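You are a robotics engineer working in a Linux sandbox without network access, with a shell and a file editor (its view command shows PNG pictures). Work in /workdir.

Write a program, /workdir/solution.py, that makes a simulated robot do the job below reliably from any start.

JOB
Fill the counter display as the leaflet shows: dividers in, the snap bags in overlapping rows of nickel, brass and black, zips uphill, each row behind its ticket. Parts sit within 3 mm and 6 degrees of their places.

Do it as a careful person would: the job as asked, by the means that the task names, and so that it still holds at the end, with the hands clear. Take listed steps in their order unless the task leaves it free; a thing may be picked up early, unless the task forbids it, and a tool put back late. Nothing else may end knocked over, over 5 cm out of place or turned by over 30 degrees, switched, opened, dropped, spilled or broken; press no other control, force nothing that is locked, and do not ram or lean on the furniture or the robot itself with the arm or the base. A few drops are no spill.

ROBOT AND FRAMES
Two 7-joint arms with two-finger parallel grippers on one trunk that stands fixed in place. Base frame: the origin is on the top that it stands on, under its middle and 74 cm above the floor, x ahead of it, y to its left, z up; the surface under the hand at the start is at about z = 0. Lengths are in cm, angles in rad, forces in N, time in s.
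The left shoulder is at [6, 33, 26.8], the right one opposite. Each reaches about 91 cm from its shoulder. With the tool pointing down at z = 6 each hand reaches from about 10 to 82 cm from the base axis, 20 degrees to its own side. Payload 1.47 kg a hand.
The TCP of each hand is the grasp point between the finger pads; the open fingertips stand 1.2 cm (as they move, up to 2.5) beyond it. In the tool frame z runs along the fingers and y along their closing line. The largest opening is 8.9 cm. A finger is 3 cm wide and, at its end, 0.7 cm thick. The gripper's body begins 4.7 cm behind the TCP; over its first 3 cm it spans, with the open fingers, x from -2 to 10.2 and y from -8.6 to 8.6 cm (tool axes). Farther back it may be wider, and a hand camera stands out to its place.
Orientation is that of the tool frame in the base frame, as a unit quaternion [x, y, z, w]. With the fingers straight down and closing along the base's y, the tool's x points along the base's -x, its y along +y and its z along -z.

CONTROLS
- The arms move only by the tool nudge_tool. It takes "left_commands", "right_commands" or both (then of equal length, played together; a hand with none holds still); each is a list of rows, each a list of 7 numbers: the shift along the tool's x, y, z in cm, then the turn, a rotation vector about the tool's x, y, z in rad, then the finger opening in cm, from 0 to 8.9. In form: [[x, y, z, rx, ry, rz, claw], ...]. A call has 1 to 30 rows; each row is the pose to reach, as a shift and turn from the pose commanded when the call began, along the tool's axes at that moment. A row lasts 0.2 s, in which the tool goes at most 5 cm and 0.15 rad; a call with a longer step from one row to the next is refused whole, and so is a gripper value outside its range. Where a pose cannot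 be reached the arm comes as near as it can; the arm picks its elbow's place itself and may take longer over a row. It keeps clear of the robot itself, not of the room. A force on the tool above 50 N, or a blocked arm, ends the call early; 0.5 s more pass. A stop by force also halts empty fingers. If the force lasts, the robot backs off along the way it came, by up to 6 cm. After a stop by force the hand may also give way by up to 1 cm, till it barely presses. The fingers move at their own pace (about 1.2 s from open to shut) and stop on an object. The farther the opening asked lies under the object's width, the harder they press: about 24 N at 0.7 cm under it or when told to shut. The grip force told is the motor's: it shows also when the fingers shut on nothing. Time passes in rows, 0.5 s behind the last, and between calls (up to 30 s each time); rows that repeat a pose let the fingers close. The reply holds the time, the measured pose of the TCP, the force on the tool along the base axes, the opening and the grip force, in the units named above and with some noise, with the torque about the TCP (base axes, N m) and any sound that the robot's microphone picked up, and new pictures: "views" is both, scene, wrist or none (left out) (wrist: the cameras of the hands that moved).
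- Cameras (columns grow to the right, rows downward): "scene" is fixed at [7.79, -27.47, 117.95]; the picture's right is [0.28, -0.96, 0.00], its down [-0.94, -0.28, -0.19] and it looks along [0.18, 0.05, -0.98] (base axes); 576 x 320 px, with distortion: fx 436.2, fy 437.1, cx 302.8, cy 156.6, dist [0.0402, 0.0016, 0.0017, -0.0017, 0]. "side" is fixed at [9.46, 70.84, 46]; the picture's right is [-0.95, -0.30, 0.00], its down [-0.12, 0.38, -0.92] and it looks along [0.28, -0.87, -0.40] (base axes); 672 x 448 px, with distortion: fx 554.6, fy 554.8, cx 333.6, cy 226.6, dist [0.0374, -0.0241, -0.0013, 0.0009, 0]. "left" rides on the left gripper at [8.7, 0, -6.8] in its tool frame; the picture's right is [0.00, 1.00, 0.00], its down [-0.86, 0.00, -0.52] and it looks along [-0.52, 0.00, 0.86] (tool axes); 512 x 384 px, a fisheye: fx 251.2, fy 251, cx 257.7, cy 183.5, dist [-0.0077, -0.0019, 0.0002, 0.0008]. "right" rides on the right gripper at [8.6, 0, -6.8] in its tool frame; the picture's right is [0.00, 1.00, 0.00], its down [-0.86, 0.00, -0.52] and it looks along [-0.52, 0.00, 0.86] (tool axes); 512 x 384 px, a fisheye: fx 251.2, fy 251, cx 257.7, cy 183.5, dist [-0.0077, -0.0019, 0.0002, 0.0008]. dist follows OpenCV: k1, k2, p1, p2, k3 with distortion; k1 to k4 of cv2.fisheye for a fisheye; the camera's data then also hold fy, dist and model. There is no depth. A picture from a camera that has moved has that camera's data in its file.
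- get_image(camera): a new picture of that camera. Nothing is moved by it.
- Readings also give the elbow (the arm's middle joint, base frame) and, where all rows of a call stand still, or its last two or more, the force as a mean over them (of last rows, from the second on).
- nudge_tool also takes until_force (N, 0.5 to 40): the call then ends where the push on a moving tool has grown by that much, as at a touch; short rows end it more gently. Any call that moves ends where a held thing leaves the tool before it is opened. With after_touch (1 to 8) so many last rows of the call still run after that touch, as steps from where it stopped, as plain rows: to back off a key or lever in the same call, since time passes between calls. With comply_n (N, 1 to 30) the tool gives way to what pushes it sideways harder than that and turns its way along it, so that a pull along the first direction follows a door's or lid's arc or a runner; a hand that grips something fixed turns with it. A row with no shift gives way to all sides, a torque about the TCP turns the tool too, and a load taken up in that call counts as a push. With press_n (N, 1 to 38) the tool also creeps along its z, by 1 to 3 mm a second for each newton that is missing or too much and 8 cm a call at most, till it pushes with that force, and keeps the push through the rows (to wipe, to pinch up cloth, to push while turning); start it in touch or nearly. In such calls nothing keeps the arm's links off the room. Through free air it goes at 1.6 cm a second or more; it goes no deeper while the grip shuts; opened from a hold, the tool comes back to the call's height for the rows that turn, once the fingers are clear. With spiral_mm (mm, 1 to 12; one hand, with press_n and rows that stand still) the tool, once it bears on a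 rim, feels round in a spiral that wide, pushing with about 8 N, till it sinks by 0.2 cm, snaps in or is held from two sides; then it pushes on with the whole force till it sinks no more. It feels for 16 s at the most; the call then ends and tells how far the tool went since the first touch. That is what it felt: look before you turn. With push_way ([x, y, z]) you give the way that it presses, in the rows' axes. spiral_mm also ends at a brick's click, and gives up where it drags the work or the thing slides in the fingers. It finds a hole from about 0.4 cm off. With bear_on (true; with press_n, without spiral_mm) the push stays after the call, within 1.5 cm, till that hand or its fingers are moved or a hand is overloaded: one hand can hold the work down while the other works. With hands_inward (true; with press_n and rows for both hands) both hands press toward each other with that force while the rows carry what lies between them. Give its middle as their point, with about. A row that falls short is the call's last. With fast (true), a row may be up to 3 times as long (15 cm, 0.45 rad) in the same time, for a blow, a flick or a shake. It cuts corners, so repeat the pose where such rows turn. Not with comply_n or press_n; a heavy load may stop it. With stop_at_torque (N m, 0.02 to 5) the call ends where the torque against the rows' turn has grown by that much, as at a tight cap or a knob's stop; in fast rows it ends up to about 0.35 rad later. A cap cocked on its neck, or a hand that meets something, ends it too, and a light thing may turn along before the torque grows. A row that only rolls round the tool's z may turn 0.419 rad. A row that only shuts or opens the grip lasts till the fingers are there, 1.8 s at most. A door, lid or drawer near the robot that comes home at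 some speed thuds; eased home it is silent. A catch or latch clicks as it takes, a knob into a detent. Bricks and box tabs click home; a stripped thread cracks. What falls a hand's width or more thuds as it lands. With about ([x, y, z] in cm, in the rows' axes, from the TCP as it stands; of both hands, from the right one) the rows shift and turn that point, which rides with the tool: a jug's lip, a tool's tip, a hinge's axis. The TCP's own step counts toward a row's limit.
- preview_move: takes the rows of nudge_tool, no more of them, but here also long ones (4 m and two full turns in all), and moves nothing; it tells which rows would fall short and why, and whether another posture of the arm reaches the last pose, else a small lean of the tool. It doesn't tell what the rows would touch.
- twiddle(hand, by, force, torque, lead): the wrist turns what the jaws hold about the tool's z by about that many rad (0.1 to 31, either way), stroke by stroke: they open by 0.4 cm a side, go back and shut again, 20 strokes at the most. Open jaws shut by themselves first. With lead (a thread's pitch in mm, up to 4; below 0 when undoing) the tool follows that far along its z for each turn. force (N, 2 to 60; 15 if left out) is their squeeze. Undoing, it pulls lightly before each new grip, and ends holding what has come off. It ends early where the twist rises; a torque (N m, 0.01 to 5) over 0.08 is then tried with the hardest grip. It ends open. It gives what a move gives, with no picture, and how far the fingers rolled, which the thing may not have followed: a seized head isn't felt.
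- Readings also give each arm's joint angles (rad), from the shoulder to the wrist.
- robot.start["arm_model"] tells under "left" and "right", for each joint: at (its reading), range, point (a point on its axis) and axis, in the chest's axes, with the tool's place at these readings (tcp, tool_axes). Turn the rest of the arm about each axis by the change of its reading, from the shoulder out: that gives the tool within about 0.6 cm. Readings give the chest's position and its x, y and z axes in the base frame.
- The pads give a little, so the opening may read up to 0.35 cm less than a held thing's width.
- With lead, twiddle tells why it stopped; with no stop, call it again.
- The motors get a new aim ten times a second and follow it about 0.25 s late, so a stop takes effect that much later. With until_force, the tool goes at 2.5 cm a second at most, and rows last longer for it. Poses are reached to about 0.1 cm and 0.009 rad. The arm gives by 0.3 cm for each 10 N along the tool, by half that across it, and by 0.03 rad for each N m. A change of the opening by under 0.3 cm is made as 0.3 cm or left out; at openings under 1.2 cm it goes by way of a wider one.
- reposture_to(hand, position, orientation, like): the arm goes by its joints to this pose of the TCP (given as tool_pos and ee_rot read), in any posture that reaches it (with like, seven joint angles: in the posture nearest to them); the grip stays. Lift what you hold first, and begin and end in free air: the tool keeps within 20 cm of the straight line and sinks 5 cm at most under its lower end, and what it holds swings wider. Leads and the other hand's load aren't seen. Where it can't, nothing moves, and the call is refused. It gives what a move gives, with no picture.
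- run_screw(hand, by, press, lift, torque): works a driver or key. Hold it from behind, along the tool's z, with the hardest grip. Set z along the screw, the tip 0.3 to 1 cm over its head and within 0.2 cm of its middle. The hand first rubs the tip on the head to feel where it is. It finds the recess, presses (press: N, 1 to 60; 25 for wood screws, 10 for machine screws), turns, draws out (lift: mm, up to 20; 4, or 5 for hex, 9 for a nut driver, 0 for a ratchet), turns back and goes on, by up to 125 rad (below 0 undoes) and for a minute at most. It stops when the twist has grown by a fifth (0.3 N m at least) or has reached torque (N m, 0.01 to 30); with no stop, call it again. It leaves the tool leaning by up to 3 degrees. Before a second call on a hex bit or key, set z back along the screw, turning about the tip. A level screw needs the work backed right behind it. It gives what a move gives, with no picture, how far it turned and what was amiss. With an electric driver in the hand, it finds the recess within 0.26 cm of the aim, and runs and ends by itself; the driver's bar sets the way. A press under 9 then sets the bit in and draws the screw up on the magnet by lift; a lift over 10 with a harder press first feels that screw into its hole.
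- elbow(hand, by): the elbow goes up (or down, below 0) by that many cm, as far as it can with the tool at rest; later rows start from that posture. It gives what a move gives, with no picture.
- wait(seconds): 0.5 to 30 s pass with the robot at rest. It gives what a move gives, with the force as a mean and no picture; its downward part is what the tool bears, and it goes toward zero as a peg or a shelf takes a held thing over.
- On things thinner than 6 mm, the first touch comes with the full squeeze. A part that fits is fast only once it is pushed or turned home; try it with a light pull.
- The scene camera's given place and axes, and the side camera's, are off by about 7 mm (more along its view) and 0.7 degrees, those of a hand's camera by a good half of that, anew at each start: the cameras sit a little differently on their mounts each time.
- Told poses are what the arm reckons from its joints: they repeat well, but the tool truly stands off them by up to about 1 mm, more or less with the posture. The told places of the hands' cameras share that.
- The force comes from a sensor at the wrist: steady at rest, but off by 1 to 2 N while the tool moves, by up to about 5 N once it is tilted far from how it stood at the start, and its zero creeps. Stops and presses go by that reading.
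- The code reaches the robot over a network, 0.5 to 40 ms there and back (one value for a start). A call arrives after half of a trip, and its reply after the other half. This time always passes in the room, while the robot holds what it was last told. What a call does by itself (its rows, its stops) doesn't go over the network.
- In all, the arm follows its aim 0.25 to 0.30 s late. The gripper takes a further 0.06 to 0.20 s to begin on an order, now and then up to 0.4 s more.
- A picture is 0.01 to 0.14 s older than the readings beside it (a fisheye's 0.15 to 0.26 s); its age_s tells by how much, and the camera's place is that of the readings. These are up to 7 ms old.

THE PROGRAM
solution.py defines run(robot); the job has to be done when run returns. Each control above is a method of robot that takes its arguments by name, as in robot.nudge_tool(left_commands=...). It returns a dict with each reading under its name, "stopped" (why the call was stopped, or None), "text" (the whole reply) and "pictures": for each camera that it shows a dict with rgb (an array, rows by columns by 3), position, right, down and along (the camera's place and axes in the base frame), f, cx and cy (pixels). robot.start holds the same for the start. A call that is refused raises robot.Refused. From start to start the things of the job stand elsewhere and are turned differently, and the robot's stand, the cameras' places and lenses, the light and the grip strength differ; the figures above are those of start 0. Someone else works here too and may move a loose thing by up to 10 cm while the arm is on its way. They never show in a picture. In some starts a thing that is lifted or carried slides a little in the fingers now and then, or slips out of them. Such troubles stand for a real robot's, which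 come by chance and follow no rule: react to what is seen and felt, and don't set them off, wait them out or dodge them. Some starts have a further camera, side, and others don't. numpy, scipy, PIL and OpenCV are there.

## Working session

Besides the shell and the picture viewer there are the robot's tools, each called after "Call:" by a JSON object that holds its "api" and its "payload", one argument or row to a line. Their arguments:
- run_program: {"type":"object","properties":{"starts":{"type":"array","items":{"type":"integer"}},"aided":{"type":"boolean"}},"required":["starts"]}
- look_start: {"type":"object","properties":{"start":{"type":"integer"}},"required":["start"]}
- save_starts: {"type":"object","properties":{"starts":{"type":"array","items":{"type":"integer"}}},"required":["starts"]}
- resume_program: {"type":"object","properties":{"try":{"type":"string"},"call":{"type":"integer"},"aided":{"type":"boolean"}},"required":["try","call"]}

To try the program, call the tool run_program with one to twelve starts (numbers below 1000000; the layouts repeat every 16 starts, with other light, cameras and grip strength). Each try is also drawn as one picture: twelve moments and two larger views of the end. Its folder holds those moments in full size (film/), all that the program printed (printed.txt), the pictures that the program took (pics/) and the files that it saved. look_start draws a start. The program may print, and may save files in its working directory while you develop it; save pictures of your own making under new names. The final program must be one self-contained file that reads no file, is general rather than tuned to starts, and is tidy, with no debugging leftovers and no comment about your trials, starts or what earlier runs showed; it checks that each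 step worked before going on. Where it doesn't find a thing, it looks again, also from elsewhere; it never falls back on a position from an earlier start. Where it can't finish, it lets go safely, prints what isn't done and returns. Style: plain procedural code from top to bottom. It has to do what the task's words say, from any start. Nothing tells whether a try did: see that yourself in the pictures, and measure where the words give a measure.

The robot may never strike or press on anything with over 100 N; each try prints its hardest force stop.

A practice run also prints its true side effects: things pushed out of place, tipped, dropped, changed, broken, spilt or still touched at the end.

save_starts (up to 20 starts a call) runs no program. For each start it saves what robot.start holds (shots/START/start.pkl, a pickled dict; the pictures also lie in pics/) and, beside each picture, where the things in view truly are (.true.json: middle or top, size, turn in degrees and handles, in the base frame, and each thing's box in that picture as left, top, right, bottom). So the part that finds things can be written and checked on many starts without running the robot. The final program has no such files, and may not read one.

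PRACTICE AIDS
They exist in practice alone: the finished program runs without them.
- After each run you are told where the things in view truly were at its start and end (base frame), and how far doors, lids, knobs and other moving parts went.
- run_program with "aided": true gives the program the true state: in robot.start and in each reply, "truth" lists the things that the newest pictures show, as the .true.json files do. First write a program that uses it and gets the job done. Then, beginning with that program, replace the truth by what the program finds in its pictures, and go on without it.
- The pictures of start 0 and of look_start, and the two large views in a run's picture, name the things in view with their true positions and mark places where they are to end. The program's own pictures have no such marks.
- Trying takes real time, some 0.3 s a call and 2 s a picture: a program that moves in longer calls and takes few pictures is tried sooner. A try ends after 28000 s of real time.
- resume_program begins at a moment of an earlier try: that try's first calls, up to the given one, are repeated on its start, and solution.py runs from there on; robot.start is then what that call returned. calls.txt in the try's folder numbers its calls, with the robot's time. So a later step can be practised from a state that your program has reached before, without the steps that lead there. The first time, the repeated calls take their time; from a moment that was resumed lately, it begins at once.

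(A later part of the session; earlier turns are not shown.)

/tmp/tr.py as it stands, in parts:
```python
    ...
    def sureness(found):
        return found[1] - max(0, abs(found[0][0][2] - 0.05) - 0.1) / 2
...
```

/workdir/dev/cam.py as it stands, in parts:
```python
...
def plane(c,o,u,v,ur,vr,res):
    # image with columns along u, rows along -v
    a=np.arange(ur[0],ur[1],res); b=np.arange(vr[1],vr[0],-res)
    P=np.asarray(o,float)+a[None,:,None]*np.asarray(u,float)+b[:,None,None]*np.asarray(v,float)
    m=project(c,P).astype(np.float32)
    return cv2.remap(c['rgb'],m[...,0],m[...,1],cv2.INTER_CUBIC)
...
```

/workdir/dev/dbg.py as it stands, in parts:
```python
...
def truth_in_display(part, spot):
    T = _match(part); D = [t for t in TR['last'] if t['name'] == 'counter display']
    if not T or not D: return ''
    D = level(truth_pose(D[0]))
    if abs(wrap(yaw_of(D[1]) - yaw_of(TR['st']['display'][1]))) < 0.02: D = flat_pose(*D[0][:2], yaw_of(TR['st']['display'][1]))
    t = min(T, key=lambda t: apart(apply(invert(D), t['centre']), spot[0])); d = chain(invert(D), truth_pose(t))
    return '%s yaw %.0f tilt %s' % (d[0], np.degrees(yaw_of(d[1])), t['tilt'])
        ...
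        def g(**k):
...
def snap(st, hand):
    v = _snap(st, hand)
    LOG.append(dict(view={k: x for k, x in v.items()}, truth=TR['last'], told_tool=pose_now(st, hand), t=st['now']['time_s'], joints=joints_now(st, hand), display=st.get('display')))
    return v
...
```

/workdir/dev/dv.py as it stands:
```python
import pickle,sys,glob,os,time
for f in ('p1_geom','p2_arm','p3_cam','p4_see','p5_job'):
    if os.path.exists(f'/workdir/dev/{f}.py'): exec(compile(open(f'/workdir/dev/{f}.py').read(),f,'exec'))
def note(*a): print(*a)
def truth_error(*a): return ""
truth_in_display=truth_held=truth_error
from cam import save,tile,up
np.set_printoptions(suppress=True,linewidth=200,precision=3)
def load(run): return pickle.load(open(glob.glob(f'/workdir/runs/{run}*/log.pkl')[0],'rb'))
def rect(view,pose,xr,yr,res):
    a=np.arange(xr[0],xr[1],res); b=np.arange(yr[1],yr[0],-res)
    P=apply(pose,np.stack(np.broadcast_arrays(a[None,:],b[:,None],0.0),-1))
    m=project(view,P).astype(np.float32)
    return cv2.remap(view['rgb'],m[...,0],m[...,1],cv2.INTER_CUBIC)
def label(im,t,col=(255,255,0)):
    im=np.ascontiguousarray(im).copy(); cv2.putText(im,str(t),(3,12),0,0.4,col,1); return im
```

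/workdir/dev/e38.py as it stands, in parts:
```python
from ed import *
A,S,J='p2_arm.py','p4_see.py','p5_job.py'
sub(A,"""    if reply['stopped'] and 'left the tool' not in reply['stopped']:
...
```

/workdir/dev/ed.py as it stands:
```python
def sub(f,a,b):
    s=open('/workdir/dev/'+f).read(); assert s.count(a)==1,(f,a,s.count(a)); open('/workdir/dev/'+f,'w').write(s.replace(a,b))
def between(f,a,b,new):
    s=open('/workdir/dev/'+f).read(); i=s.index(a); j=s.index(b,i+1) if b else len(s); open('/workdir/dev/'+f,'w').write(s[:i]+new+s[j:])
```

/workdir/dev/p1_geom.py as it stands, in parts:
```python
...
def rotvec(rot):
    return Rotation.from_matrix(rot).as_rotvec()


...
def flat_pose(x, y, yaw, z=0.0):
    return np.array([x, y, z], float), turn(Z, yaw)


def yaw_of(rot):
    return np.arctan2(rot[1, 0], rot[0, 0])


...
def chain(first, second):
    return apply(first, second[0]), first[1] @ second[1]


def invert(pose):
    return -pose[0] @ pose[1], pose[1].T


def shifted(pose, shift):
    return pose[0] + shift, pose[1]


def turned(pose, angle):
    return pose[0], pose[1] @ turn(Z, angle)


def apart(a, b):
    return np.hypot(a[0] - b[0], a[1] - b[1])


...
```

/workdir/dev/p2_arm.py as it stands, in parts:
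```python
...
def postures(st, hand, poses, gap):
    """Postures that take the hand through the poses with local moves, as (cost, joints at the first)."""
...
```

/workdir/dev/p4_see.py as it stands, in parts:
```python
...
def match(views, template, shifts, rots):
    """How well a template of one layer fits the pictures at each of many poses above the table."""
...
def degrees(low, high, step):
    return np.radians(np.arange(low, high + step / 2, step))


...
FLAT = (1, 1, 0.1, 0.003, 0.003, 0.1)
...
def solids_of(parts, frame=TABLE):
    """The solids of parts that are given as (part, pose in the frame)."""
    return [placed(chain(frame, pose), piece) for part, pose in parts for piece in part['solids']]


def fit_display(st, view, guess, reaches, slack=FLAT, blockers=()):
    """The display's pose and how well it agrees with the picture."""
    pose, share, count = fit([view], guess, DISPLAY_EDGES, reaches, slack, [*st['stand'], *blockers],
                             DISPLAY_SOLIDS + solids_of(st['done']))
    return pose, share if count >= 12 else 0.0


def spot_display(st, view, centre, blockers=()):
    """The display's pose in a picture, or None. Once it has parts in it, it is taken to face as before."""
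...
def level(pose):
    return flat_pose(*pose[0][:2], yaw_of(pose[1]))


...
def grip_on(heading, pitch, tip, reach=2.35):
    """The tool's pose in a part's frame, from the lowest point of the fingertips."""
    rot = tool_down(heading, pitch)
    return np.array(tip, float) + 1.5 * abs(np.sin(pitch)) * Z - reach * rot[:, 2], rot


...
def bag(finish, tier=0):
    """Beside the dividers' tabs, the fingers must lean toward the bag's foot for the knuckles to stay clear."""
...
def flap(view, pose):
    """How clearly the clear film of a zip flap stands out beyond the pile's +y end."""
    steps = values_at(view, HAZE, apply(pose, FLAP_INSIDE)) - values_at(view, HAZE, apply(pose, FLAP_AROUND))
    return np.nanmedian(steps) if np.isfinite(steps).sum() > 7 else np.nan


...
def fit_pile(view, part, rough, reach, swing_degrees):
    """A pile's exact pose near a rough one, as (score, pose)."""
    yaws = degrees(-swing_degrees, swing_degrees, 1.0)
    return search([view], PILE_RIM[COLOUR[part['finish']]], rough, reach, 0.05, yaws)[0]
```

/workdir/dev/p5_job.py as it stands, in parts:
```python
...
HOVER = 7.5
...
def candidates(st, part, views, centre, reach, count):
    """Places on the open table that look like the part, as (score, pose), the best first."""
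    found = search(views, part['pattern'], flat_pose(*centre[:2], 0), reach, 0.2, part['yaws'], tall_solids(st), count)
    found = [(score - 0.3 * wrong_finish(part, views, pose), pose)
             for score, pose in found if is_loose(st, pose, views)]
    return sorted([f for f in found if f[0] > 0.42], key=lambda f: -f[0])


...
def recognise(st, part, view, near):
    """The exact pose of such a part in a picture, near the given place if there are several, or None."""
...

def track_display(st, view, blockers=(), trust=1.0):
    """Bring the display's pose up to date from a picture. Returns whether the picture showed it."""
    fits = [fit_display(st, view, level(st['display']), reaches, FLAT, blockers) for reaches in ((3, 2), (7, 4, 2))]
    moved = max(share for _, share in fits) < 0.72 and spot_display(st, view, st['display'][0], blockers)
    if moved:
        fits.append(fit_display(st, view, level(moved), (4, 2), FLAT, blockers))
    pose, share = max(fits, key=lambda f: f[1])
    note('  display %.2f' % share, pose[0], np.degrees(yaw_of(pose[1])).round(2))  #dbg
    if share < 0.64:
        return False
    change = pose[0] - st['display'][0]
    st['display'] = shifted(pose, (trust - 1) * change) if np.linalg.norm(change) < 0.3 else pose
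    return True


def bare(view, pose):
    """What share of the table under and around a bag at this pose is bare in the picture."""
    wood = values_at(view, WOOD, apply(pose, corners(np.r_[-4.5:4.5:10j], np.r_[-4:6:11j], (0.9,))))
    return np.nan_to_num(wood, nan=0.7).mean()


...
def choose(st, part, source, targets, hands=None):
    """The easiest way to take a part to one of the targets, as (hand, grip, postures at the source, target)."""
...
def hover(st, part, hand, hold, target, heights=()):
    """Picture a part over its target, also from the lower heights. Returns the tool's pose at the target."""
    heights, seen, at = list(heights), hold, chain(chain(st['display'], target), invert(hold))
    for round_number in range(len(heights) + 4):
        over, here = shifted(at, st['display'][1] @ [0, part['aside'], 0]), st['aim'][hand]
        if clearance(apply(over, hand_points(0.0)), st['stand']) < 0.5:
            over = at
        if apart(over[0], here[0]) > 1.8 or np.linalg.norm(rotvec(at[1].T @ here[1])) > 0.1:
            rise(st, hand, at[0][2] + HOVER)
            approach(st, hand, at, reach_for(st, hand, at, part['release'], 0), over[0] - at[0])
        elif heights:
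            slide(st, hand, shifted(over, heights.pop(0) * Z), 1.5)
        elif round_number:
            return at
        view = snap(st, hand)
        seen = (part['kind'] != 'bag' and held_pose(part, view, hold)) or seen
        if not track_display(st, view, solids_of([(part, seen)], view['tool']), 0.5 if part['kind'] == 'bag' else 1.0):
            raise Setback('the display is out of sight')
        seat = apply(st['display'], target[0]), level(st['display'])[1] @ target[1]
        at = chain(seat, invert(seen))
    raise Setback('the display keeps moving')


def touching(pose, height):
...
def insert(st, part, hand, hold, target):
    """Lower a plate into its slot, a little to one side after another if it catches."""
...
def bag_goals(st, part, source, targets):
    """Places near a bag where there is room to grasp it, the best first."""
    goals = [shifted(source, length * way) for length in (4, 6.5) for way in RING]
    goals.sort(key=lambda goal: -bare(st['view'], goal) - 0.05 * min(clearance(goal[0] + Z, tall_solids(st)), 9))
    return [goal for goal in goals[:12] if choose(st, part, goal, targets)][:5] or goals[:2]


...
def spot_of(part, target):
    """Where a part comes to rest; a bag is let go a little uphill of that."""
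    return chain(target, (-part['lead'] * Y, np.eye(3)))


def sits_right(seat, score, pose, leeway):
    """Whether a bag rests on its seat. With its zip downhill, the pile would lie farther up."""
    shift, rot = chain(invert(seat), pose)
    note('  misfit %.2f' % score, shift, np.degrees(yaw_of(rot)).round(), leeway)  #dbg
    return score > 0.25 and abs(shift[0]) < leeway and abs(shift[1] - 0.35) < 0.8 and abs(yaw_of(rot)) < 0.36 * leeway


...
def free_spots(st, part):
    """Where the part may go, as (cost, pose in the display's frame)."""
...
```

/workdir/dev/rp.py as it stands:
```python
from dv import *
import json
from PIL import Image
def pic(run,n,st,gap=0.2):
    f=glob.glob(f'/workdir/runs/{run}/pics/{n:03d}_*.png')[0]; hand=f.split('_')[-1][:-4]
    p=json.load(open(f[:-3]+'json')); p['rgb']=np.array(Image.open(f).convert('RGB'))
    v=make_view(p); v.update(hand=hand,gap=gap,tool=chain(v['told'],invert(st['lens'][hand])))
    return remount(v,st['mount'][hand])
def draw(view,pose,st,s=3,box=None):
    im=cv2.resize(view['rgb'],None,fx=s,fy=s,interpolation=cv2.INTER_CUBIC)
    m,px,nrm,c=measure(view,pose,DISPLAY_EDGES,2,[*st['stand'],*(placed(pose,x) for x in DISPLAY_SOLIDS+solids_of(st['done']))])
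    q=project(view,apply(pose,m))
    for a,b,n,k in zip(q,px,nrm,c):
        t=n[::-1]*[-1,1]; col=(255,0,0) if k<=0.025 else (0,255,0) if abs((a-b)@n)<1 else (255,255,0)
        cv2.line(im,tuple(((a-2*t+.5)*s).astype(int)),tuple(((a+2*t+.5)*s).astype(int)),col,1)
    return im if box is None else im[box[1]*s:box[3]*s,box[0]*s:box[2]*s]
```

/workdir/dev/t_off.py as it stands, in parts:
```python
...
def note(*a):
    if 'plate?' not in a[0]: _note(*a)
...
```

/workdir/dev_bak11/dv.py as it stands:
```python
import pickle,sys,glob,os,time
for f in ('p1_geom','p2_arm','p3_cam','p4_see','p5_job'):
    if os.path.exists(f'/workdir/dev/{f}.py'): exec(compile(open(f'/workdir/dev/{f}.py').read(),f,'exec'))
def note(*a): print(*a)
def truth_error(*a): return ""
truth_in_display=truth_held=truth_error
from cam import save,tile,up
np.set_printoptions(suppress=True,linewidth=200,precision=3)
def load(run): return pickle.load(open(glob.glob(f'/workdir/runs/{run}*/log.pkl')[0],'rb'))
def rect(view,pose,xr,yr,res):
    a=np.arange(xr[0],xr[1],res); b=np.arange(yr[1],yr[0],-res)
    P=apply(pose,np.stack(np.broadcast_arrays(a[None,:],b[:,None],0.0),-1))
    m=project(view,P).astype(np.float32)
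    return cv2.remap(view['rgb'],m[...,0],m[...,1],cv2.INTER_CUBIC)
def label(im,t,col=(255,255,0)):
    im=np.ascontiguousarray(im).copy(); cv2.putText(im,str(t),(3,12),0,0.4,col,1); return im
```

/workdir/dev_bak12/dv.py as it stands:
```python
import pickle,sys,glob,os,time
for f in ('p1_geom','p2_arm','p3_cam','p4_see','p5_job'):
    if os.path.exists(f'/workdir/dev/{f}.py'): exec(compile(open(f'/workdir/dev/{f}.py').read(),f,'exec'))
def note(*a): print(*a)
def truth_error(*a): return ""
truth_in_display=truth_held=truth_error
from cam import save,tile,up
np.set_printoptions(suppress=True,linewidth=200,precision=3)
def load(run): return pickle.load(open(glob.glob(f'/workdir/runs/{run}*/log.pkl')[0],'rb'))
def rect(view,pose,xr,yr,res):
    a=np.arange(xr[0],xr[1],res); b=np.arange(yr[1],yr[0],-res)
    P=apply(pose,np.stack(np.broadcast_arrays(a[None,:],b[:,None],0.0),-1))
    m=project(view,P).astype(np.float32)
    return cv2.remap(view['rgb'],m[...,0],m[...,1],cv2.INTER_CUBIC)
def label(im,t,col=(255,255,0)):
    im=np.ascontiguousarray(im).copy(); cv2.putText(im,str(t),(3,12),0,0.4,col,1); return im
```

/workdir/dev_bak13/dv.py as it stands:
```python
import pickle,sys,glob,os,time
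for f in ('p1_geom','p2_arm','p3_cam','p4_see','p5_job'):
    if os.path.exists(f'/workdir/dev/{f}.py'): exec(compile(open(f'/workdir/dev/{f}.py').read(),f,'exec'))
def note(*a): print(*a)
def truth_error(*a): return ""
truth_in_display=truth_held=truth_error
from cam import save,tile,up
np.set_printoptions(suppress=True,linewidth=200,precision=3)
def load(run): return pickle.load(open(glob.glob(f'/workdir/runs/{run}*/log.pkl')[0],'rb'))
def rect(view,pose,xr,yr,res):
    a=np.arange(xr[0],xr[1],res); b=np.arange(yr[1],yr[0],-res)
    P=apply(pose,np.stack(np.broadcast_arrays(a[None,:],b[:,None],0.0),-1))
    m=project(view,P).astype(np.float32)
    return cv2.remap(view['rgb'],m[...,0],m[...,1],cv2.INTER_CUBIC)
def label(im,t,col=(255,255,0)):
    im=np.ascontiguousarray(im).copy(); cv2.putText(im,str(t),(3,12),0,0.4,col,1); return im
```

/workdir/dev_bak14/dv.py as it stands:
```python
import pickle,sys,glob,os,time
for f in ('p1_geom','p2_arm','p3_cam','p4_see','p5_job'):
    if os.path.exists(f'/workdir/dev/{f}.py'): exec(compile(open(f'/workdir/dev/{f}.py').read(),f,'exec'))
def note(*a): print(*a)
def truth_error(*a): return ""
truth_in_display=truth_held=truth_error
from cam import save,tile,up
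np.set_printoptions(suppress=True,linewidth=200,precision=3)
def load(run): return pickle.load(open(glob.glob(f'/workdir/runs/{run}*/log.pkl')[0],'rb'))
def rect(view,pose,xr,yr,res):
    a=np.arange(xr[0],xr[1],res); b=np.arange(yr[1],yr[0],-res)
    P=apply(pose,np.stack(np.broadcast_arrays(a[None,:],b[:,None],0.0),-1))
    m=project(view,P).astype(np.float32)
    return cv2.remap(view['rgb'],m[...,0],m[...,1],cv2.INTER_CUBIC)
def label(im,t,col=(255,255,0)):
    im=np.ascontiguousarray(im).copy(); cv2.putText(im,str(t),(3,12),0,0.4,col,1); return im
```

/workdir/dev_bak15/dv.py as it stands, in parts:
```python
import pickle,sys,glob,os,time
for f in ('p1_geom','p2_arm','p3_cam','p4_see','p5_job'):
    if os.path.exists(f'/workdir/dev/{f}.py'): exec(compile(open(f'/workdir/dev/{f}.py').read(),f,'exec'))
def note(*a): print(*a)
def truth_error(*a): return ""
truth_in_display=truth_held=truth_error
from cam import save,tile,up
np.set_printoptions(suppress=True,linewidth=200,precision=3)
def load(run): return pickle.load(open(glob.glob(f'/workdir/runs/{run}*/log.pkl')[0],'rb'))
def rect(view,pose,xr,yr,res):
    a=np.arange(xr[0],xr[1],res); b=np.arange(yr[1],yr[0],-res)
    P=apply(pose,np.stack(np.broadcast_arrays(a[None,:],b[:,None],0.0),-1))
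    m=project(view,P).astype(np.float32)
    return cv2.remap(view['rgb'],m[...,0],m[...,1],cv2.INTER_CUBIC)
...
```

View /workdir/v/a.png

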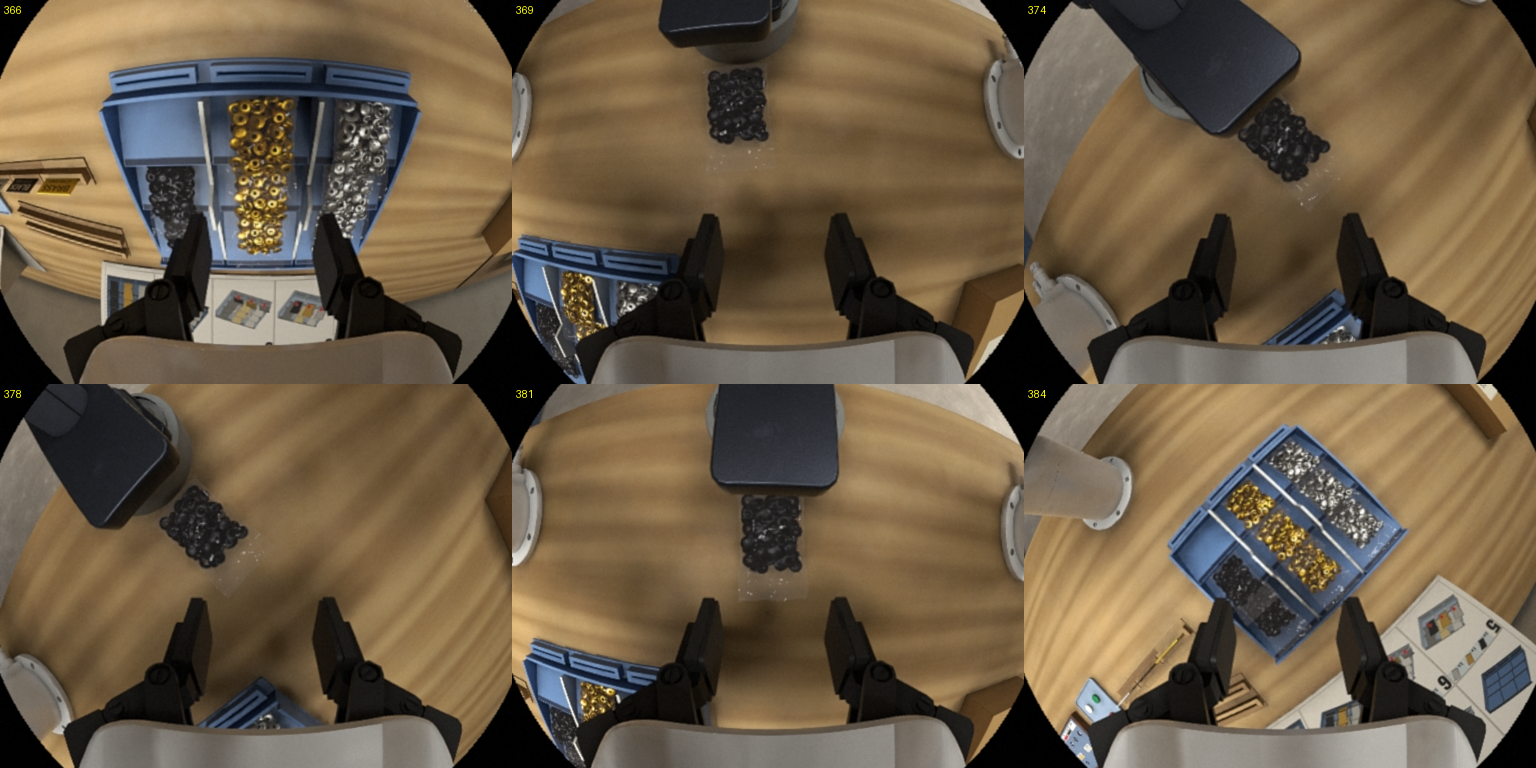

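```bash
cd /workdir/dev; cat > /tmp/r214.py <<'E'
import sys; sys.path.insert(0,'/workdir/dev')
from rp import *
import dv, pickle
st=pickle.load(open('/workdir/runs/052_start214/st.pkl','rb'))
part=bag('black',0)
dv.note=lambda *a: print(*a)
dv.truth_error=lambda *a:''
for n in (369,374,378,381):
    v=pic('051_start214',n,st,5.4)
    c=candidates(st,part,[v],np.array([9.5,0,0]),16,10)
    print(n,[(round(s,2),p[0].round(1)) for s,p in c])
    pose=recognise(st,part,v,np.array([9.5,0,0]))
    if pose:
        print('  ',pose[0].round(2),np.degrees(yaw_of(pose[1])).round(),flap(v,pose),flap(v,turned(pose,np.pi)),fit_pile(v,part,pose,0.1,0)[0])
E
python /tmp/r214.py; grep -n "def flap" -A22 p4_see.py; grep -n "def bag" -A40 p4_see.py
```

```text
369 [(np.float64(0.44), array([10.5,  0. ,  0. ]))]
  pile 0.51 [ 9.099 -0.003  0.   ] 
   [ 9.1 -0.   0. ] 93.0 0.009329423 0.05841816 0.5218429565429688
374 []
378 [(np.float64(0.45), array([10.5, -0.2,  0. ]))]
  pile 0.50 [ 9.089 -0.045  0.   ] 
   [ 9.09 -0.04  0.  ] 93.0 0.039566964 0.06928971 0.5089121460914612
381 []
434:def flap(view, pose):
435-    """How clearly the clear film of a zip flap stands out beyond the pile's +y end."""
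436-    steps = values_at(view, HAZE, apply(pose, FLAP_INSIDE)) - values_at(view, HAZE, apply(pose, FLAP_AROUND))
437-    return np.nanmedian(steps) if np.isfinite(steps).sum() > 7 else np.nan
438-
439-
440-def lettering(views, pose):
441-    """How much ink a ticket has where its big word belongs, and how pale the ground of that word is."""
442-    inks = []
443-    for view in views:
444-        word, margins = (values_at(view, LIGHT, apply(pose, points)) for points in (TICKET_WORD, TICKET_MARGINS))
445-        way = view['camera'][0] - pose[0]
446-        if np.isfinite(word.sum() + margins.sum()) and abs(way @ pose[1][:, 2]) > 0.3 * np.linalg.norm(way):
447-            inks.append((word.std() / word.mean(), np.median(margins) ** 2 / word.mean()))
448-    return np.mean(inks, 0) if inks else np.zeros(2)
449-
450-
451-def fit_plate(part, views, rough):
452-    """A fallen plate's exact pose near a rough one, as (how sure that is, pose). A slot may hide its foot."""
453-    edges, upright = part['fallen']['edges'], abs(rough[1][2, 1]) > 0.9
454-    if upright:
455-        rough = turned(rough, np.pi * (rough[1][2, 1] < 0))
456-        edges = edges[apply(rough, edges[:, :3] + edges[:, 3:6])[:, 2] - rough[0][2] > -2.0]
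395:def bag(finish, tier=0):
396-    """Beside the dividers' tabs, the fingers must lean toward the bag's foot for the knuckles to stay clear."""
397-    colour = COLOUR[finish]
398-    leans = (0.19, 0.36, 0.52) if tier else (0.19, 0.36, 0.52, 0.75, 0)
399-    pinches = [(abs(y) + 2 * abs(skew), grip_on(side * np.pi / 2 + skew, 0, (0, y, -0.7), fingertip(4.8)))
400-               for side in (1, -1) for y in (0, -1.3, 1.3) for skew in (0, -0.3, 0.3)]
401-    rings = [(outline(2.3 + d, 2.93 + d, 0, 0.6), colour, -0.5 * np.sign(d)) for d in (-0.7, -0.2, 0.2, 0.6)]
402-    return {'name': finish + ' bag', 'kind': 'bag', 'finish': finish, 'tier': tier,
403-            'fallen': {'pattern': pattern(*rings), 'span': 4.8, 'give': 0.75, 'squeeze': 1.0, 'pinches': pinches},
404-            'pattern': pattern((PILE_INSIDE, colour, 1), (PILE_AROUND, colour, -1)),
405-            'yaws': degrees(0, 170, 10), 'look': (18, -0.45, (0.8, 1.57, 2.35)),
406-            'grips': [(12 * (lean - 0.19) ** 2, grip_on(side * np.pi / 2, -side * lean, (0, 0, 0.25), 2.3))
407-                      for side in (1, -1) for lean in leans],
408-            'open': (6.8, 5.7), 'shut': 4.15, 'widths': (4.35, 5.4), 'release': 5.4, 'camera floor': 6.2,
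409-            'lead': 1.0, 'aside': 0, 'seen from above': X, 'points': corners((-2.6, 2.6), (-3.3, 1, 5.5), (0, 1.8)),
410-            'solids': [solid(corners((-2.6, 2.6), (-3.3, 3.6), (-0.1, 1.8)))]}
411-
412-
413-def shine(views, pose, inside, around, percentile):
414-    """How bright a part is against what lies around it."""
415-    ratios = []
416-    for view in views:
417-        part, rest = (values_at(view, LIGHT, apply(pose, points)) for points in (inside, around))
418-        if np.isfinite(part).mean() > 0.6 and np.isfinite(rest).mean() > 0.3:
419-            ratios.append((np.nanpercentile(part, percentile) / np.nanmedian(rest)) ** 2)
420-    return np.median(ratios) if ratios else np.nan
421-
422-
423-def wrong_finish(part, views, pose):
424-    """Nickel and black share a tint; they differ in brightness."""
425-    if part['finish'] not in ('nickel', 'black'):
426-        return False
427-    if part['kind'] == 'bag':
428-        bright = shine(views, pose, PILE_INSIDE, outline(3.1, 3.7, 1.0, 0.8), 70) / 0.68
429-    else:
430-        bright = shine(views, pose, TICKET_FACE, TICKET_AROUND, 50) / 0.42
431-    return bright < 1 if part['finish'] == 'nickel' else bright > 1
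432-
433-
434-def flap(view, pose):
435-    """How clearly the clear film of a zip flap stands out beyond the pile's +y end."""
```

```bash
cd /workdir/dev; cat p3_cam.py; grep -n "^def search(" -A42 p4_see.py; grep -n "def grip_on" -A10 p4_see.py
```

```text
# ---------------------------------------------------------------- cameras

def make_view(picture):
    axes = Rotation.from_matrix(np.stack([picture['right'], picture['down'], picture['along']], 1)).as_matrix()
    camera = np.array(picture['position'], float), axes
    return {'rgb': np.ascontiguousarray(picture['rgb']), 'told': camera, 'camera': camera, 'hand': None,
            'focal': np.array([picture['f'], picture.get('fy', picture['f'])]),
            'centre': np.array([picture['cx'], picture['cy']]), 'fisheye': picture.get('model') == 'fisheye',
            'dist': np.r_[picture.get('dist', []), np.zeros(5)]}


def remount(view, mount):
    """Apply a hand camera's mounting error (shift and turn in its own axes) to a view."""
    view['camera'] = chain(view['told'], (mount[:3], rotmat(mount[3:])))
    return view


def snap(st, hand):
    """A picture from a hand's camera, once the arm has come to rest."""
    settle(st, hand, st['robot'].wait(seconds=0.5), st['aim'][hand])
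    view, tool = make_view(st['robot'].get_image(camera=hand)['pictures'][hand]), pose_now(st, hand)
    view.update(hand=hand, gap=gap_now(st, hand), tool=tool, told=chain(tool, st['lens'][hand]))
    st['view'] = remount(view, st['mount'][hand])
    return view


def project(view, points):
    q = (points - view['camera'][0]) @ view['camera'][1]
    k = view['dist']
    if view['fisheye']:
        r = np.hypot(q[..., 0], q[..., 1]) + 1e-12
        angle = np.arctan2(r, q[..., 2])
        a2 = angle * angle
        xy = q[..., :2] * (angle * (1 + a2 * (k[0] + a2 * (k[1] + a2 * (k[2] + a2 * k[3])))) / r)[..., None]
    else:
        a, b = (np.clip(q[..., i] / np.maximum(q[..., 2], 1e-3), -1.2, 1.2) for i in (0, 1))
        r2 = a * a + b * b
        s = 1 + r2 * (k[0] + r2 * (k[1] + r2 * k[4]))
        xy = np.stack([a * s + 2 * k[2] * a * b + k[3] * (r2 + 2 * a * a),
                       b * s + k[2] * (r2 + 2 * b * b) + 2 * k[3] * a * b], -1)
    return view['centre'] + view['focal'] * xy


def sample(image, pixels, fill=0):
    pixels = np.asarray(pixels, np.float32)
    flat = pixels.reshape(-1, pixels.shape[-2], 2)
    out = cv2.remap(image, flat[..., 0], flat[..., 1], cv2.INTER_LINEAR, borderValue=fill)
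    return out.reshape(pixels.shape[:-1] + image.shape[2:])


def open_pixels(view):
    """1 where the picture shows the room, 0 outside the lens's circle and where the hand itself is."""
    if 'open' not in view:
        height, width = view['rgb'].shape[:2]
        mask = np.zeros((height, width), np.uint8)
        mask[2:-2, 2:-2] = 1
        if view['hand']:
            rows, cols = np.mgrid[:height, :width]
            mask[np.hypot(cols - width / 2, rows - height / 2) > 0.485 * width] = 0
            g, tip = view['gap'] / 2, fingertip(view['gap'])
            parts = [corners((-2, 0, 2.4), np.linspace(-6, 6, 7), (-4.4, -7))]
            for side in (-1, 1):
                parts.append(corners((-1.8, 1.9), (side * (g - 0.15), side * (g + 1.05)), (tip + 0.15, tip - 6)))
                parts.append(np.r_[corners((-1.8, 2.1), (side * (g - 0.6), side * (g + 1.8)), (tip - 3.7, tip - 7)),
                                   corners((-1.5, 1.8), (side * (g + 5),), (tip - 5.6, tip - 8))])
            for part in parts:
                outline = project(view, apply(view['tool'], part)).astype(np.float32)
                cv2.fillConvexPoly(mask, cv2.convexHull(outline).round().astype(np.int32), 0)
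        view['open'] = mask.astype(np.float32)
    return view['open']


def look_pose(st, hand, target, distance, heading, pitch):
    """The tool's pose that puts the target a little above the picture's middle, clear of the fingers."""
    rot = tool_down(heading, pitch)
    eye, axes = st['lens'][hand]
    return np.asarray(target, float) - rot @ (eye + distance * axes @ [0, -0.12, 1]), rot


def look(st, hand, target, distance, headings=None, pitch=-0.45):
    """Picture the target from the easiest of the headings. Returns the view, or None."""
    headings = np.arange(8) * np.pi / 4 if headings is None else headings
    gap, here = gap_now(st, hand), joints_now(st, hand)
    for lean in (pitch, pitch + 0.35, pitch + 0.7):
        options = []
        for heading in headings:
            pose = look_pose(st, hand, target, distance, heading, lean)
            pose[0][2] = max(pose[0][2], CARRY_FLOOR + 2.5 if st['surveyed'] else HIGH)
            found = postures(st, hand, [pose], gap)
            if found:
                options.append((min(o[0] + effort(o[1], here) for o in found), pose, found))
        for _, pose, found in sorted(options, key=lambda o: o[0])[:3]:
            if travel(st, hand, pose, found):
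                return snap(st, hand)
    return None


53:def search(views, template, frame, reach, cell, yaws, blockers=(), count=1, spacing=3.0):
54-    """The best places and turns of a template in a frame's plane, within reach of its origin, as (score, pose)."""
55-    points, kinds, weights = template
56-    pad = int(np.hypot(points[:, 0], points[:, 1]).max() / cell) + 2
57-    xs, ys = (cell * np.arange(-int(r / cell) - pad, int(r / cell) + pad + 1) for r in np.broadcast_to(reach, 2))
58-    coarse = apply(frame, np.stack(np.broadcast_arrays(xs[::4, None], ys[None, ::4], 2.0), -1))
59-    clear = [cv2.resize((~hidden(v['camera'][0], coarse, blockers)).astype(np.float32), (len(ys), len(xs)))
60-             for v in views]
61-    maps = {}
62-    for z in np.unique(points[:, 2]):
63-        grid = apply(frame, np.stack(np.broadcast_arrays(xs[:, None], ys[None, :], z), -1))
64-        totals, shares = dict.fromkeys(kinds[points[:, 2] == z], 0.0), 0.003
65-        for view, free in zip(views, clear):
66-            pixels = project(view, grid).astype(np.float32)
67-            nearness = (30 / np.linalg.norm(grid - view['camera'][0], axis=-1)) ** 3
68-            share = (sample(open_pixels(view), pixels) * free * nearness).astype(np.float32)
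69-            shares = shares + share
70-            for kind in totals:
71-                totals[kind] = totals[kind] + share * sample(layers(view)[kind], pixels)
72-        maps.update({(z, kind): total / shares for kind, total in totals.items()})
73-    rows, cols = len(xs) - 2 * pad, len(ys) - 2 * pad
74-    best, best_yaw = np.full((rows, cols), -9.0, np.float32), np.zeros((rows, cols))
75-    for yaw in yaws:
76-        score = np.zeros((rows, cols), np.float32)
77-        steps = (points @ turn(Z, yaw).T / cell).round().astype(int) + pad
78-        for (i, j, _), z, kind, weight in zip(steps, points[:, 2], kinds, weights):
79-            score += np.float32(weight) * maps[z, kind][i:i + rows, j:j + cols]
80-        best_yaw[score > best] = yaw
81-        best = np.maximum(best, score)
82-    found = []
83-    for _ in range(count):
84-        i, j = np.unravel_index(np.argmax(best), best.shape)
85-        found.append((float(best[i, j]), chain(frame, flat_pose(xs[pad + i], ys[pad + j], best_yaw[i, j]))))
86-        best[np.hypot(np.arange(rows)[:, None] - i, np.arange(cols) - j) * cell < spacing] = -9
87-    return found
88-
89-
90-def match(views, template, shifts, rots):
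91-    """How well a template of one layer fits the pictures at each of many poses above the table."""
92-    points, kinds, weights = template
93-    cloud = points @ rots.transpose(0, 2, 1) + shifts[:, None]
94-    values = np.array([values_at(view, kinds[0], cloud) for view in views])
95-    mean = np.nansum(values, 0) / np.maximum(np.isfinite(values).sum(0), 2)
320:def grip_on(heading, pitch, tip, reach=2.35):
321-    """The tool's pose in a part's frame, from the lowest point of the fingertips."""
322-    rot = tool_down(heading, pitch)
323-    return np.array(tip, float) + 1.5 * abs(np.sin(pitch)) * Z - reach * rot[:, 2], rot
324-
325-
326-def fallen_plate(rim, colour, layer, sign):
327-    """The looks of a plate's face, in a frame with y toward its top edge and z out of that face."""
328-    starts = np.c_[rim, np.zeros(len(rim))]
329-    ways = np.roll(starts, -1, 0) - starts
330-    edges = np.vstack([edge(start + 0.05 * way, start + 0.95 * way, sign * np.cross(Z, way) / length, layer,
```

```bash
cd /workdir/dev; cat > /tmp/r214b.py <<'E'
import sys; sys.path.insert(0,'/workdir/dev')
from rp import *
import dv, pickle, time
st=pickle.load(open('/workdir/runs/052_start214/st.pkl','rb'))
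st['done']=st['done'][:10]; st['refused']=[]
part=bag('black',0)
dv.note=lambda *a: 0
st['view']=pic('051_start214',369,st,5.4)
targets = [(cost, chain(spot, (part['lead'] * Y, np.eye(3)))) for cost, spot in free_spots(st, part)]
for x,y,yaw in ((9.1,0,-87),(9.1,0,0),(8.5,3,30),(10.5,0,-87),(12,0,-87),(13.3,0,-87),(5,7,0)):
    source=flat_pose(x,y,np.radians(yaw))
    t=time.time(); plan=choose(st,part,source,targets)
    goals=bag_goals(st,part,source,targets)
    presses = [(heading,pitch,grip_on(heading, pitch, (0, 0, 1.7), 2.42)) for pitch in (0, 0.12, 0.3, -0.3, 0.5) for heading in np.r_[0:16:2, 1:16:2] * np.pi / 8]
    res=None
    for ahead, hand, goal, (h,p,press) in product((0, 1.7), ['right','left'], goals, presses):
        way = ahead * (goal[0] - source[0]) / max(apart(goal[0], source[0]), 1.7)
        at, end = shifted(chain(source, press), way), shifted(chain(goal, press), way)
        if postures(st, hand, [shifted(at, HOVER * Z), at, end], 0.0): res=(ahead,hand,goal[0].round(1),round(h,2),p); break
    print((x,y,yaw),'plan',plan and (plan[0],plan[1][1][:,2].round(2)),'goals',[g[0][:2].round(1).tolist() for g in goals],'drag',res,round(time.time()-t,1))
E
python /tmp/r214b.py
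```

```text
(9.1, 0, -87) plan ('right', array([ 0.  , -0.19, -0.98])) goals [[11.6, 6.0], [11.6, -6.0], [15.1, 2.5], [13.7, -4.6], [13.7, 4.6]] drag None 1.7
(9.1, 0, 0) plan None goals [[9.1, 6.5], [11.6, 6.0], [13.7, 4.6], [15.6, 0.0], [15.1, 2.5]] drag None 1.0
(8.5, 3, 30) plan None goals [[8.5, 9.5], [11.0, 9.0], [13.1, 7.6], [6.0, 9.0]] drag None 0.7
(10.5, 0, -87) plan ('right', array([ 0.  , -0.19, -0.98])) goals [[16.5, 2.5], [17.0, 0.0], [16.5, -2.5], [10.5, 6.5], [13.0, 6.0]] drag (1.7, 'right', array([16.5,  2.5,  0. ]), np.float64(4.71), 0) 1.7
(12, 0, -87) plan ('right', array([ 0.  , -0.19, -0.98])) goals [[18.0, 2.5], [18.5, 0.0], [18.0, -2.5], [16.6, 4.6], [16.6, -4.6]] drag (0, 'right', array([18. ,  2.5,  0. ]), np.float64(4.71), 0) 1.5
(13.3, 0, -87) plan ('right', array([ 0.  , -0.19, -0.98])) goals [[19.3, 2.5], [19.8, 0.0], [17.9, 4.6], [17.0, 1.5], [17.3, 0.0]] drag (0, 'right', array([19.3,  2.5,  0. ]), np.float64(4.71), 0) 1.9
(5, 7, 0) plan None goals [[9.6, 11.6], [2.5, 13.0], [6.5, 10.7], [5.0, 11.0], [8.7, 8.5]] drag (0, 'right', array([ 9.6, 11.6,  0. ]), np.float64(4.71), 0.12) 2.3
```

```bash
cd /workdir/dev; cat mkset.py evt.py; cat dbg.py | head -70; ls ../runs | tail -50 | tr '\n' ' '
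```

```text
from dv import *
S=[]
for f in sorted(glob.glob('/workdir/runs/04[3-57]_start*/log.pkl')+glob.glob('/workdir/runs/052_start*/log.pkl')):
    L=pickle.load(open(f,'rb')); st=pickle.load(open(f.replace('log.pkl','st.pkl'),'rb'))
    if len(st['done'])<14: continue
    for i,e in enumerate(L):
        if i<len(L)-22 or e['display'] is None: continue
        D=L[i+1]['display'] if i+1<len(L) else st['display']; v=e['view']; p=apply(invert(D),v['tool'][0])
        if abs(p[0])<12.5 and -13<p[1]<-9.8 and p[2]<16 and v['gap']<0.3:
            k=11 if abs(p[0])<4 else 12 if p[0]>0 else 13
            v={a:b for a,b in v.items() if a not in('layers','open')}
            S.append(dict(run=f.split('/')[-2],i=i,view=v,D=level(D),done=st['done'][:k],stand=st['stand'],held=v['gap']>0.12,p=p,spot=st['done'][k][1],truth=e['truth'],part=st['done'][k][0]))
pickle.dump(S,open('/tmp/tset.pkl','wb')); print(len(S),sum(s['held'] for s in S))
from dv import *
import dv; dv.note=lambda *a:0
S=pickle.load(open('/tmp/tset.pkl','rb'))[::int(sys.argv[1])]
exec(open(sys.argv[2]).read(),vars(dv)) if len(sys.argv)>2 else 0
R=[];t0=time.time()
for s in S:
    v=s['view']; row=[]
    for dx,dy in ((0,0),(0.3,0.45),(-0.3,0.85),(0.2,-0.6)):
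        st={'display':chain(s['D'],(np.array([dx,dy,0]),np.eye(3))),'done':s['done'],'stand':s['stand']}
        hold=min((invert(g) for _,g in s['part']['grips']),key=lambda h:abs(chain(v['tool'],h)[1][2,0]))
        ok=dv.track_display(st,v,solids_of([(s['part'],hold)],v['tool']) if s['held'] else ())
        d=apply(invert(s['D']),apply(st['display'],s['spot'][0]))-s['spot'][0]
        row.append([*d,ok])
    R.append(row); v.pop('layers'); v.pop('open')
R=np.array(R); held=np.array([s['held'] for s in S]); print('time per',(time.time()-t0)/len(S)/4)
for name,m in (('held',held),('after',~held)):
    print(name,m.sum())
    for j in range(4):
        r=R[m,j]; bad=(np.abs(r[:,:2]).max(1)>0.35); ok=r[:,3]>0
        g=r[~bad&ok]; print('  prior',j,'wrong&accepted',(bad&ok).sum(),'rejected',(~ok).sum(),'mean',g[:,:3].mean(0),'sd',g[:,:3].std(0))
pickle.dump(R,open('/tmp/R.pkl','wb'))


import pickle, time
np.set_printoptions(suppress=True, linewidth=220, precision=2, floatmode='fixed')
LOG = []; TR = {'last': [], 'all': {}, 'st': None}; OUT = []
def note(*a):
    st = TR['st']
    OUT.append('[%d|%.0f] ' % (len(LOG) - 1, st['now']['time_s'] if st else 0) + ' '.join(str(x) for x in a))
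    open('notes.txt', 'a').write(OUT[-1] + '\n')
def truth_pose(t):
    return flat_pose(*t['centre'][:2], np.radians(t['yaw']), t['centre'][2])
def _match(part):
    key = {'divider': 'row divider', 'bag': '%s snap bag' % part['finish'], 'ticket': '%s ticket' % part['finish']}[part['kind']]
    return [t for t in TR['last'] if t['name'] == key]
def truth_error(part, pose):
    T = _match(part)
    if not T: return ''
    t = min(T, key=lambda t: apart(t['centre'], pose[0])); P = truth_pose(t)
    if part['kind'] == 'divider': P = turned(P, np.pi / 2)
    d = chain(invert(P), pose)
    return 'err %s %.1f' % (d[0][:2], np.degrees(wrap(yaw_of(d[1]), np.pi)))
def truth_in_display(part, spot):
    T = _match(part); D = [t for t in TR['last'] if t['name'] == 'counter display']
    if not T or not D: return ''
    D = level(truth_pose(D[0]))
    if abs(wrap(yaw_of(D[1]) - yaw_of(TR['st']['display'][1]))) < 0.02: D = flat_pose(*D[0][:2], yaw_of(TR['st']['display'][1]))
    t = min(T, key=lambda t: apart(apply(invert(D), t['centre']), spot[0])); d = chain(invert(D), truth_pose(t))
    return '%s yaw %.0f tilt %s' % (d[0], np.degrees(yaw_of(d[1])), t['tilt'])
def truth_held(part, expected):
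    T = _match(part)
    if not T: return ''
    mid = apply(expected, {'divider': [0, 0, 2.7], 'ticket': [0, 0, 2.2], 'bag': [0, 1.0, 0.9]}[part['kind']])
    t = min(T, key=lambda t: np.linalg.norm(np.array(t['centre']) - mid))
    return '%s tilt %s' % ((np.array(t['centre']) - mid) @ expected[1], t['tilt'])
def watch(st):
    TR['st'] = st; robot = st['robot']; TR['t0'] = time.time()
    def wrapm(name):
        f = getattr(robot, name)
        def g(**k):
            try: r = f(**k)
            except robot.Refused as e:
                note('REFUSED', name, str(e)[:60], joints_now(st, k['hand']) if 'hand' in k else '', np.array(k.get('like', [])), np.array(k.get('position', []))); raise
            if r.get('stopped') and 'as was asked' not in r['stopped']: note('STOP', name, r['stopped'][:200])
            for l in r.get('text', '').split('\n'):
                if ('short' in l and name != 'preview_move') or 'sound' in l.lower() or 'hear' in l.lower(): note('TEXT', l[:200])
            if name == 'get_image' and 'truth' in r: TR['last'] = r['truth']
            return r
        setattr(robot, name, g)
    for n in ('nudge_tool', 'reposture_to', 'get_image', 'wait', 'preview_move'): wrapm(n)
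_snap = snap
def snap(st, hand):
    v = _snap(st, hand)
    LOG.append(dict(view={k: x for k, x in v.items()}, truth=TR['last'], told_tool=pose_now(st, hand), t=st['now']['time_s'], joints=joints_now(st, hand), display=st.get('display')))
    return v
def finish_log(st):
    keep = {k: v for k, v in st.items() if k not in ('robot', 'now', 'views', 'view')}
    pickle.dump(LOG, open('log.pkl', 'wb')); pickle.dump(keep, open('st.pkl', 'wb'))
    print('real %.0f s, %d pictures, %d done' % (time.time() - TR['t0'], len(LOG), len(st['done'])))
def after_slip(st, part):
    hand = st['working']
    note('SLIP', part['name'], 'tool', pose_now(st, hand)[0], 'lifts', len(st['emptied']))
    st['robot'].wait(seconds=1.0)
    for cam in ('scene', hand):
        r = st['robot'].get_image(camera=cam)
        note('   after', cam, [(t['name'], t['centre'], t['yaw'], t['tilt']) for t in r.get('truth', []) if part['name'].split()[-1] in t['name'] and (part['finish'] or '') in t['name']])
def restore(robot, run, done, hand='right', gap=0.0, emptied=None):
    st = pickle.load(open('/workdir/runs/%s/st.pkl' % run, 'rb')); L = pickle.load(open('/workdir/runs/%s/log.pkl' % run, 'rb'))
    fresh = lambda p: divider() if p['kind'] == 'divider' else ticket(p['finish']) if p['kind'] == 'ticket' else bag(p['finish'])
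    st.update(robot=robot, now=robot.start, load=None, refused=[], falls=[], working=hand, done=[(fresh(p), s) for p, s in st['done'][:done]],
              emptied=[(fresh(p), s) for p, s in st['emptied'][:done if emptied is None else emptied]])
045_start55 045_start61 046_start194 046_start196 046_start197 046_start198 046_start199 046_start200 046_start201 046_start202 046_start203 046_start204 046_start205 046_start206 047_start200 048_start200 049_start192 049_start194 049_start195 049_start197 049_start200 049_start202 049_start203 049_start204 049_start206 049_start61 050_start192 050_start194 050_start197 050_start198 050_start200 050_start202 050_start203 050_start204 050_start206 050_start61 051_start207 051_start208 051_start209 051_start210 051_start212 051_start213 051_start214 051_start215 051_start216 051_start217 051_start218 051_start227 052_start209 052_start214 
```

```bash
cd /workdir/dev; cat > e40.py <<'E'
from ed import *
f='p5_job.py'
between(f,'def track_display(','def bare(','''def sureness(found):
    """How far a fit of the display can be trusted. One that has mixed up parallel edges leaves the table's plane."""
    (place, _), share = found
    return share - max(0, abs(place[2] - 0.05) - 0.1) / 2


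def track_display(st, view, blockers=(), trust=1.0):
    """Bring the display's pose up to date from a picture. Returns whether the picture showed it."""
    last = level(st['display'])
    fits = [fit_display(st, view, last, reaches, FLAT, blockers) for reaches in ((3, 2), (7, 4, 2))]
    if max(map(sureness, fits)) < 0.95:
        fits += [fit_display(st, view, shifted(last, y * last[1][:, 1]), (7, 4, 2), FLAT, blockers)
                 for y in (-0.5, 0.5, -1, 1)]
    moved = max(map(sureness, fits)) < 0.72 and spot_display(st, view, last[0], blockers)
    if moved:
        fits.append(fit_display(st, view, level(moved), (4, 2), FLAT, blockers))
    pose, share = max(fits, key=sureness)
    note('  display %.2f %d' % (share, len(fits)), pose[0], np.degrees(yaw_of(pose[1])).round(2))  #dbg
    if share < 0.64:
        return False
    change = pose[0] - st['display'][0]
    st['display'] = shifted(pose, (trust - 1) * change) if np.linalg.norm(change) < 0.3 else pose
    return True


''')
sub(f,'''    view = snap(st, hand)
    track_display(st, view, trust=0.5)
    note('  TRUE', truth_in_display(part, spot_of(part, target)))  #dbg
    seat = chain(st['display'], spot_of(part, target))
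    if part['kind'] == 'bag' and not sits_right(seat, *fit_pile(view, part, seat, 1.2, 14), 0.65):
        st['dropped'] = level(seat)
        return None
    return target
''','''    if part['kind'] != 'bag': snap(st, hand)  #dbg
    if part['kind'] == 'bag':
        track_display(st, snap(st, hand), trust=0.5)
        seat = chain(st['display'], spot_of(part, target))
        if not sits_right(seat, *fit_pile(st['view'], part, seat, 1.2, 14), 0.65):
            st['dropped'] = level(seat)
            return None
    note('  TRUE', truth_in_display(part, spot_of(part, target)))  #dbg
    return target
''')
E
cat ed.py; cp p5_job.py /tmp/p5_old.py; python e40.py; grep -n "def track_display" -B8 -A22 p5_job.py | head -5; grep -n "def bare" p5_job.py; grep -n "def level" -A4 p1_geom.py; grep -n "def hidden" -A14 p1_geom.py p4_see.py;  grep -n "def fit_display" -A10 p4_see.py
```

```text
def sub(f,a,b):
    s=open('/workdir/dev/'+f).read(); assert s.count(a)==1,(f,a,s.count(a)); open('/workdir/dev/'+f,'w').write(s.replace(a,b))
def between(f,a,b,new):
    s=open('/workdir/dev/'+f).read(); i=s.index(a); j=s.index(b,i+1) if b else len(s); open('/workdir/dev/'+f,'w').write(s[:i]+new+s[j:])
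165-
166-
167-def sureness(found):
168-    """How far a fit of the display can be trusted. One that has mixed up parallel edges leaves the table's plane."""
169-    (place, _), share = found
192:def bare(view, pose):
p1_geom.py:112:def hidden(eye, points, solids):
p1_geom.py-113-    """Which points have one of the solids between them and the eye."""
p1_geom.py-114-    way = eye - points
p1_geom.py-115-    reach = np.linalg.norm(way, axis=-1)
p1_geom.py-116-    way = way / reach[..., None]
p1_geom.py-117-    out = np.zeros(points.shape[:-1], bool)
p1_geom.py-118-    for s in solids:
p1_geom.py-119-        rate = way @ s[:, :3].T
p1_geom.py-120-        rate = np.where(np.abs(rate) < 1e-9, 1e-9, rate)
p1_geom.py-121-        t = -(points @ s[:, :3].T + s[:, 3]) / rate
p1_geom.py-122-        enter = np.maximum(np.where(rate < 0, t, -1e9).max(-1), 0)
p1_geom.py-123-        leave = np.minimum(np.where(rate > 0, t, 1e9).min(-1), reach)
p1_geom.py-124-        out |= leave > enter + 0.06
p1_geom.py-125-    return out
p1_geom.py-126-
256:def fit_display(st, view, guess, reaches, slack=FLAT, blockers=()):
257-    """The display's pose and how well it agrees with the picture."""
258-    pose, share, count = fit([view], guess, DISPLAY_EDGES, reaches, slack, [*st['stand'], *blockers],
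259-                             DISPLAY_SOLIDS + solids_of(st['done']))
260-    return pose, share if count >= 12 else 0.0
261-
262-
263-def spot_display(st, view, centre, blockers=()):
264-    """The display's pose in a picture, or None. Once it has parts in it, it is taken to face as before."""
265-    found = search([view], DISPLAY_PATTERN, flat_pose(*centre[:2], 0), 16, 0.3, degrees(0, 178, 2), (), 3, 1.5)
266-    reach = np.clip(250 / np.linalg.norm(view['camera'][0] - centre), 6, 12)
```

```bash
cd /workdir/dev; cat > evb.py <<'E'
from dv import *
import dv, re; dv.note=lambda *a:0
from multiprocessing import Pool
src=open('/tmp/p5_old.py').read(); old=src[src.index('def track_display('):src.index('def bare(')].replace('track_display','track_old')
exec(old,vars(dv))
def one(f):
    L=pickle.load(open(f,'rb')); st0=pickle.load(open(f.replace('log.pkl','st.pkl'),'rb'))
    if len(st0['done'])<14: return []
    k=0; out=[]
    for line in open(f.replace('log.pkl','notes.txt')):
        m=re.match(r'\[(\d+)\|\d+\]\s+(display|TRUE)',line)
        if not m: continue
        if m[2]=='TRUE': k+=1; continue
        i=int(m[1])
        if k>=11 or i+1>=len(L): continue
        v=L[i]['view']; part=st0['done'][k][0]
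        held=0.1<v['gap']<5.2
        hold=invert(part['grips'][0][1]) if part['kind']!='bag' else min((invert(g) for _,g in part['grips']),key=lambda h:np.linalg.norm(rotvec(chain(v['tool'],h)[1].T@L[i]['display'][1]@st0['done'][k][1][1])))
        row=[k,held]
        for fn in (dv.track_old,dv.track_display):
            st={'display':L[i]['display'],'done':st0['done'][:k],'stand':st0['stand']}
            t=time.time(); ok=fn(st,v,solids_of([(part,hold)],v['tool']) if held else ())
            d=chain(invert(level(L[i]['display'])),st['display'])
            row+=[ok,*d[0],np.degrees(yaw_of(d[1])),time.time()-t]
        out.append(row); v.pop('layers',0); v.pop('open',0)
    return out
fs=sorted(glob.glob('/workdir/runs/04[45]_start*/log.pkl')+glob.glob('/workdir/runs/052_start*/log.pkl'))
with Pool(4) as p: R=np.array(sum(p.map(one,fs),[]),float)
pickle.dump(R,open('/tmp/Rb.pkl','wb'))
diff=np.abs(R[:,3:5]-R[:,9:11]).max(1)
print(len(R),'ok',R[:,2].sum(),R[:,8].sum(),'time',R[:,7].mean(),R[:,13].mean(),'diff>0.05',(diff>0.05).sum(),'>0.15',(diff>0.15).sum())
print(R[diff>0.1].round(2))
print('z',np.percentile(R[:,11],[1,10,50,90,99]))
E
nproc; time python evb.py
```

```text
2
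607 ok 580.0 580.0 time 0.405334211456324 0.4732147794971749 diff>0.05 3 >0.15 0
[[ 0.    1.    1.    0.06  0.13  0.05 -0.36  0.21  1.    0.07  0.24 -0.05 -0.36  0.34]]
z [-0.034  0.006  0.043  0.09   0.134]
real	2m45.339s
user	4m49.109s
sys	0m3.569s
```

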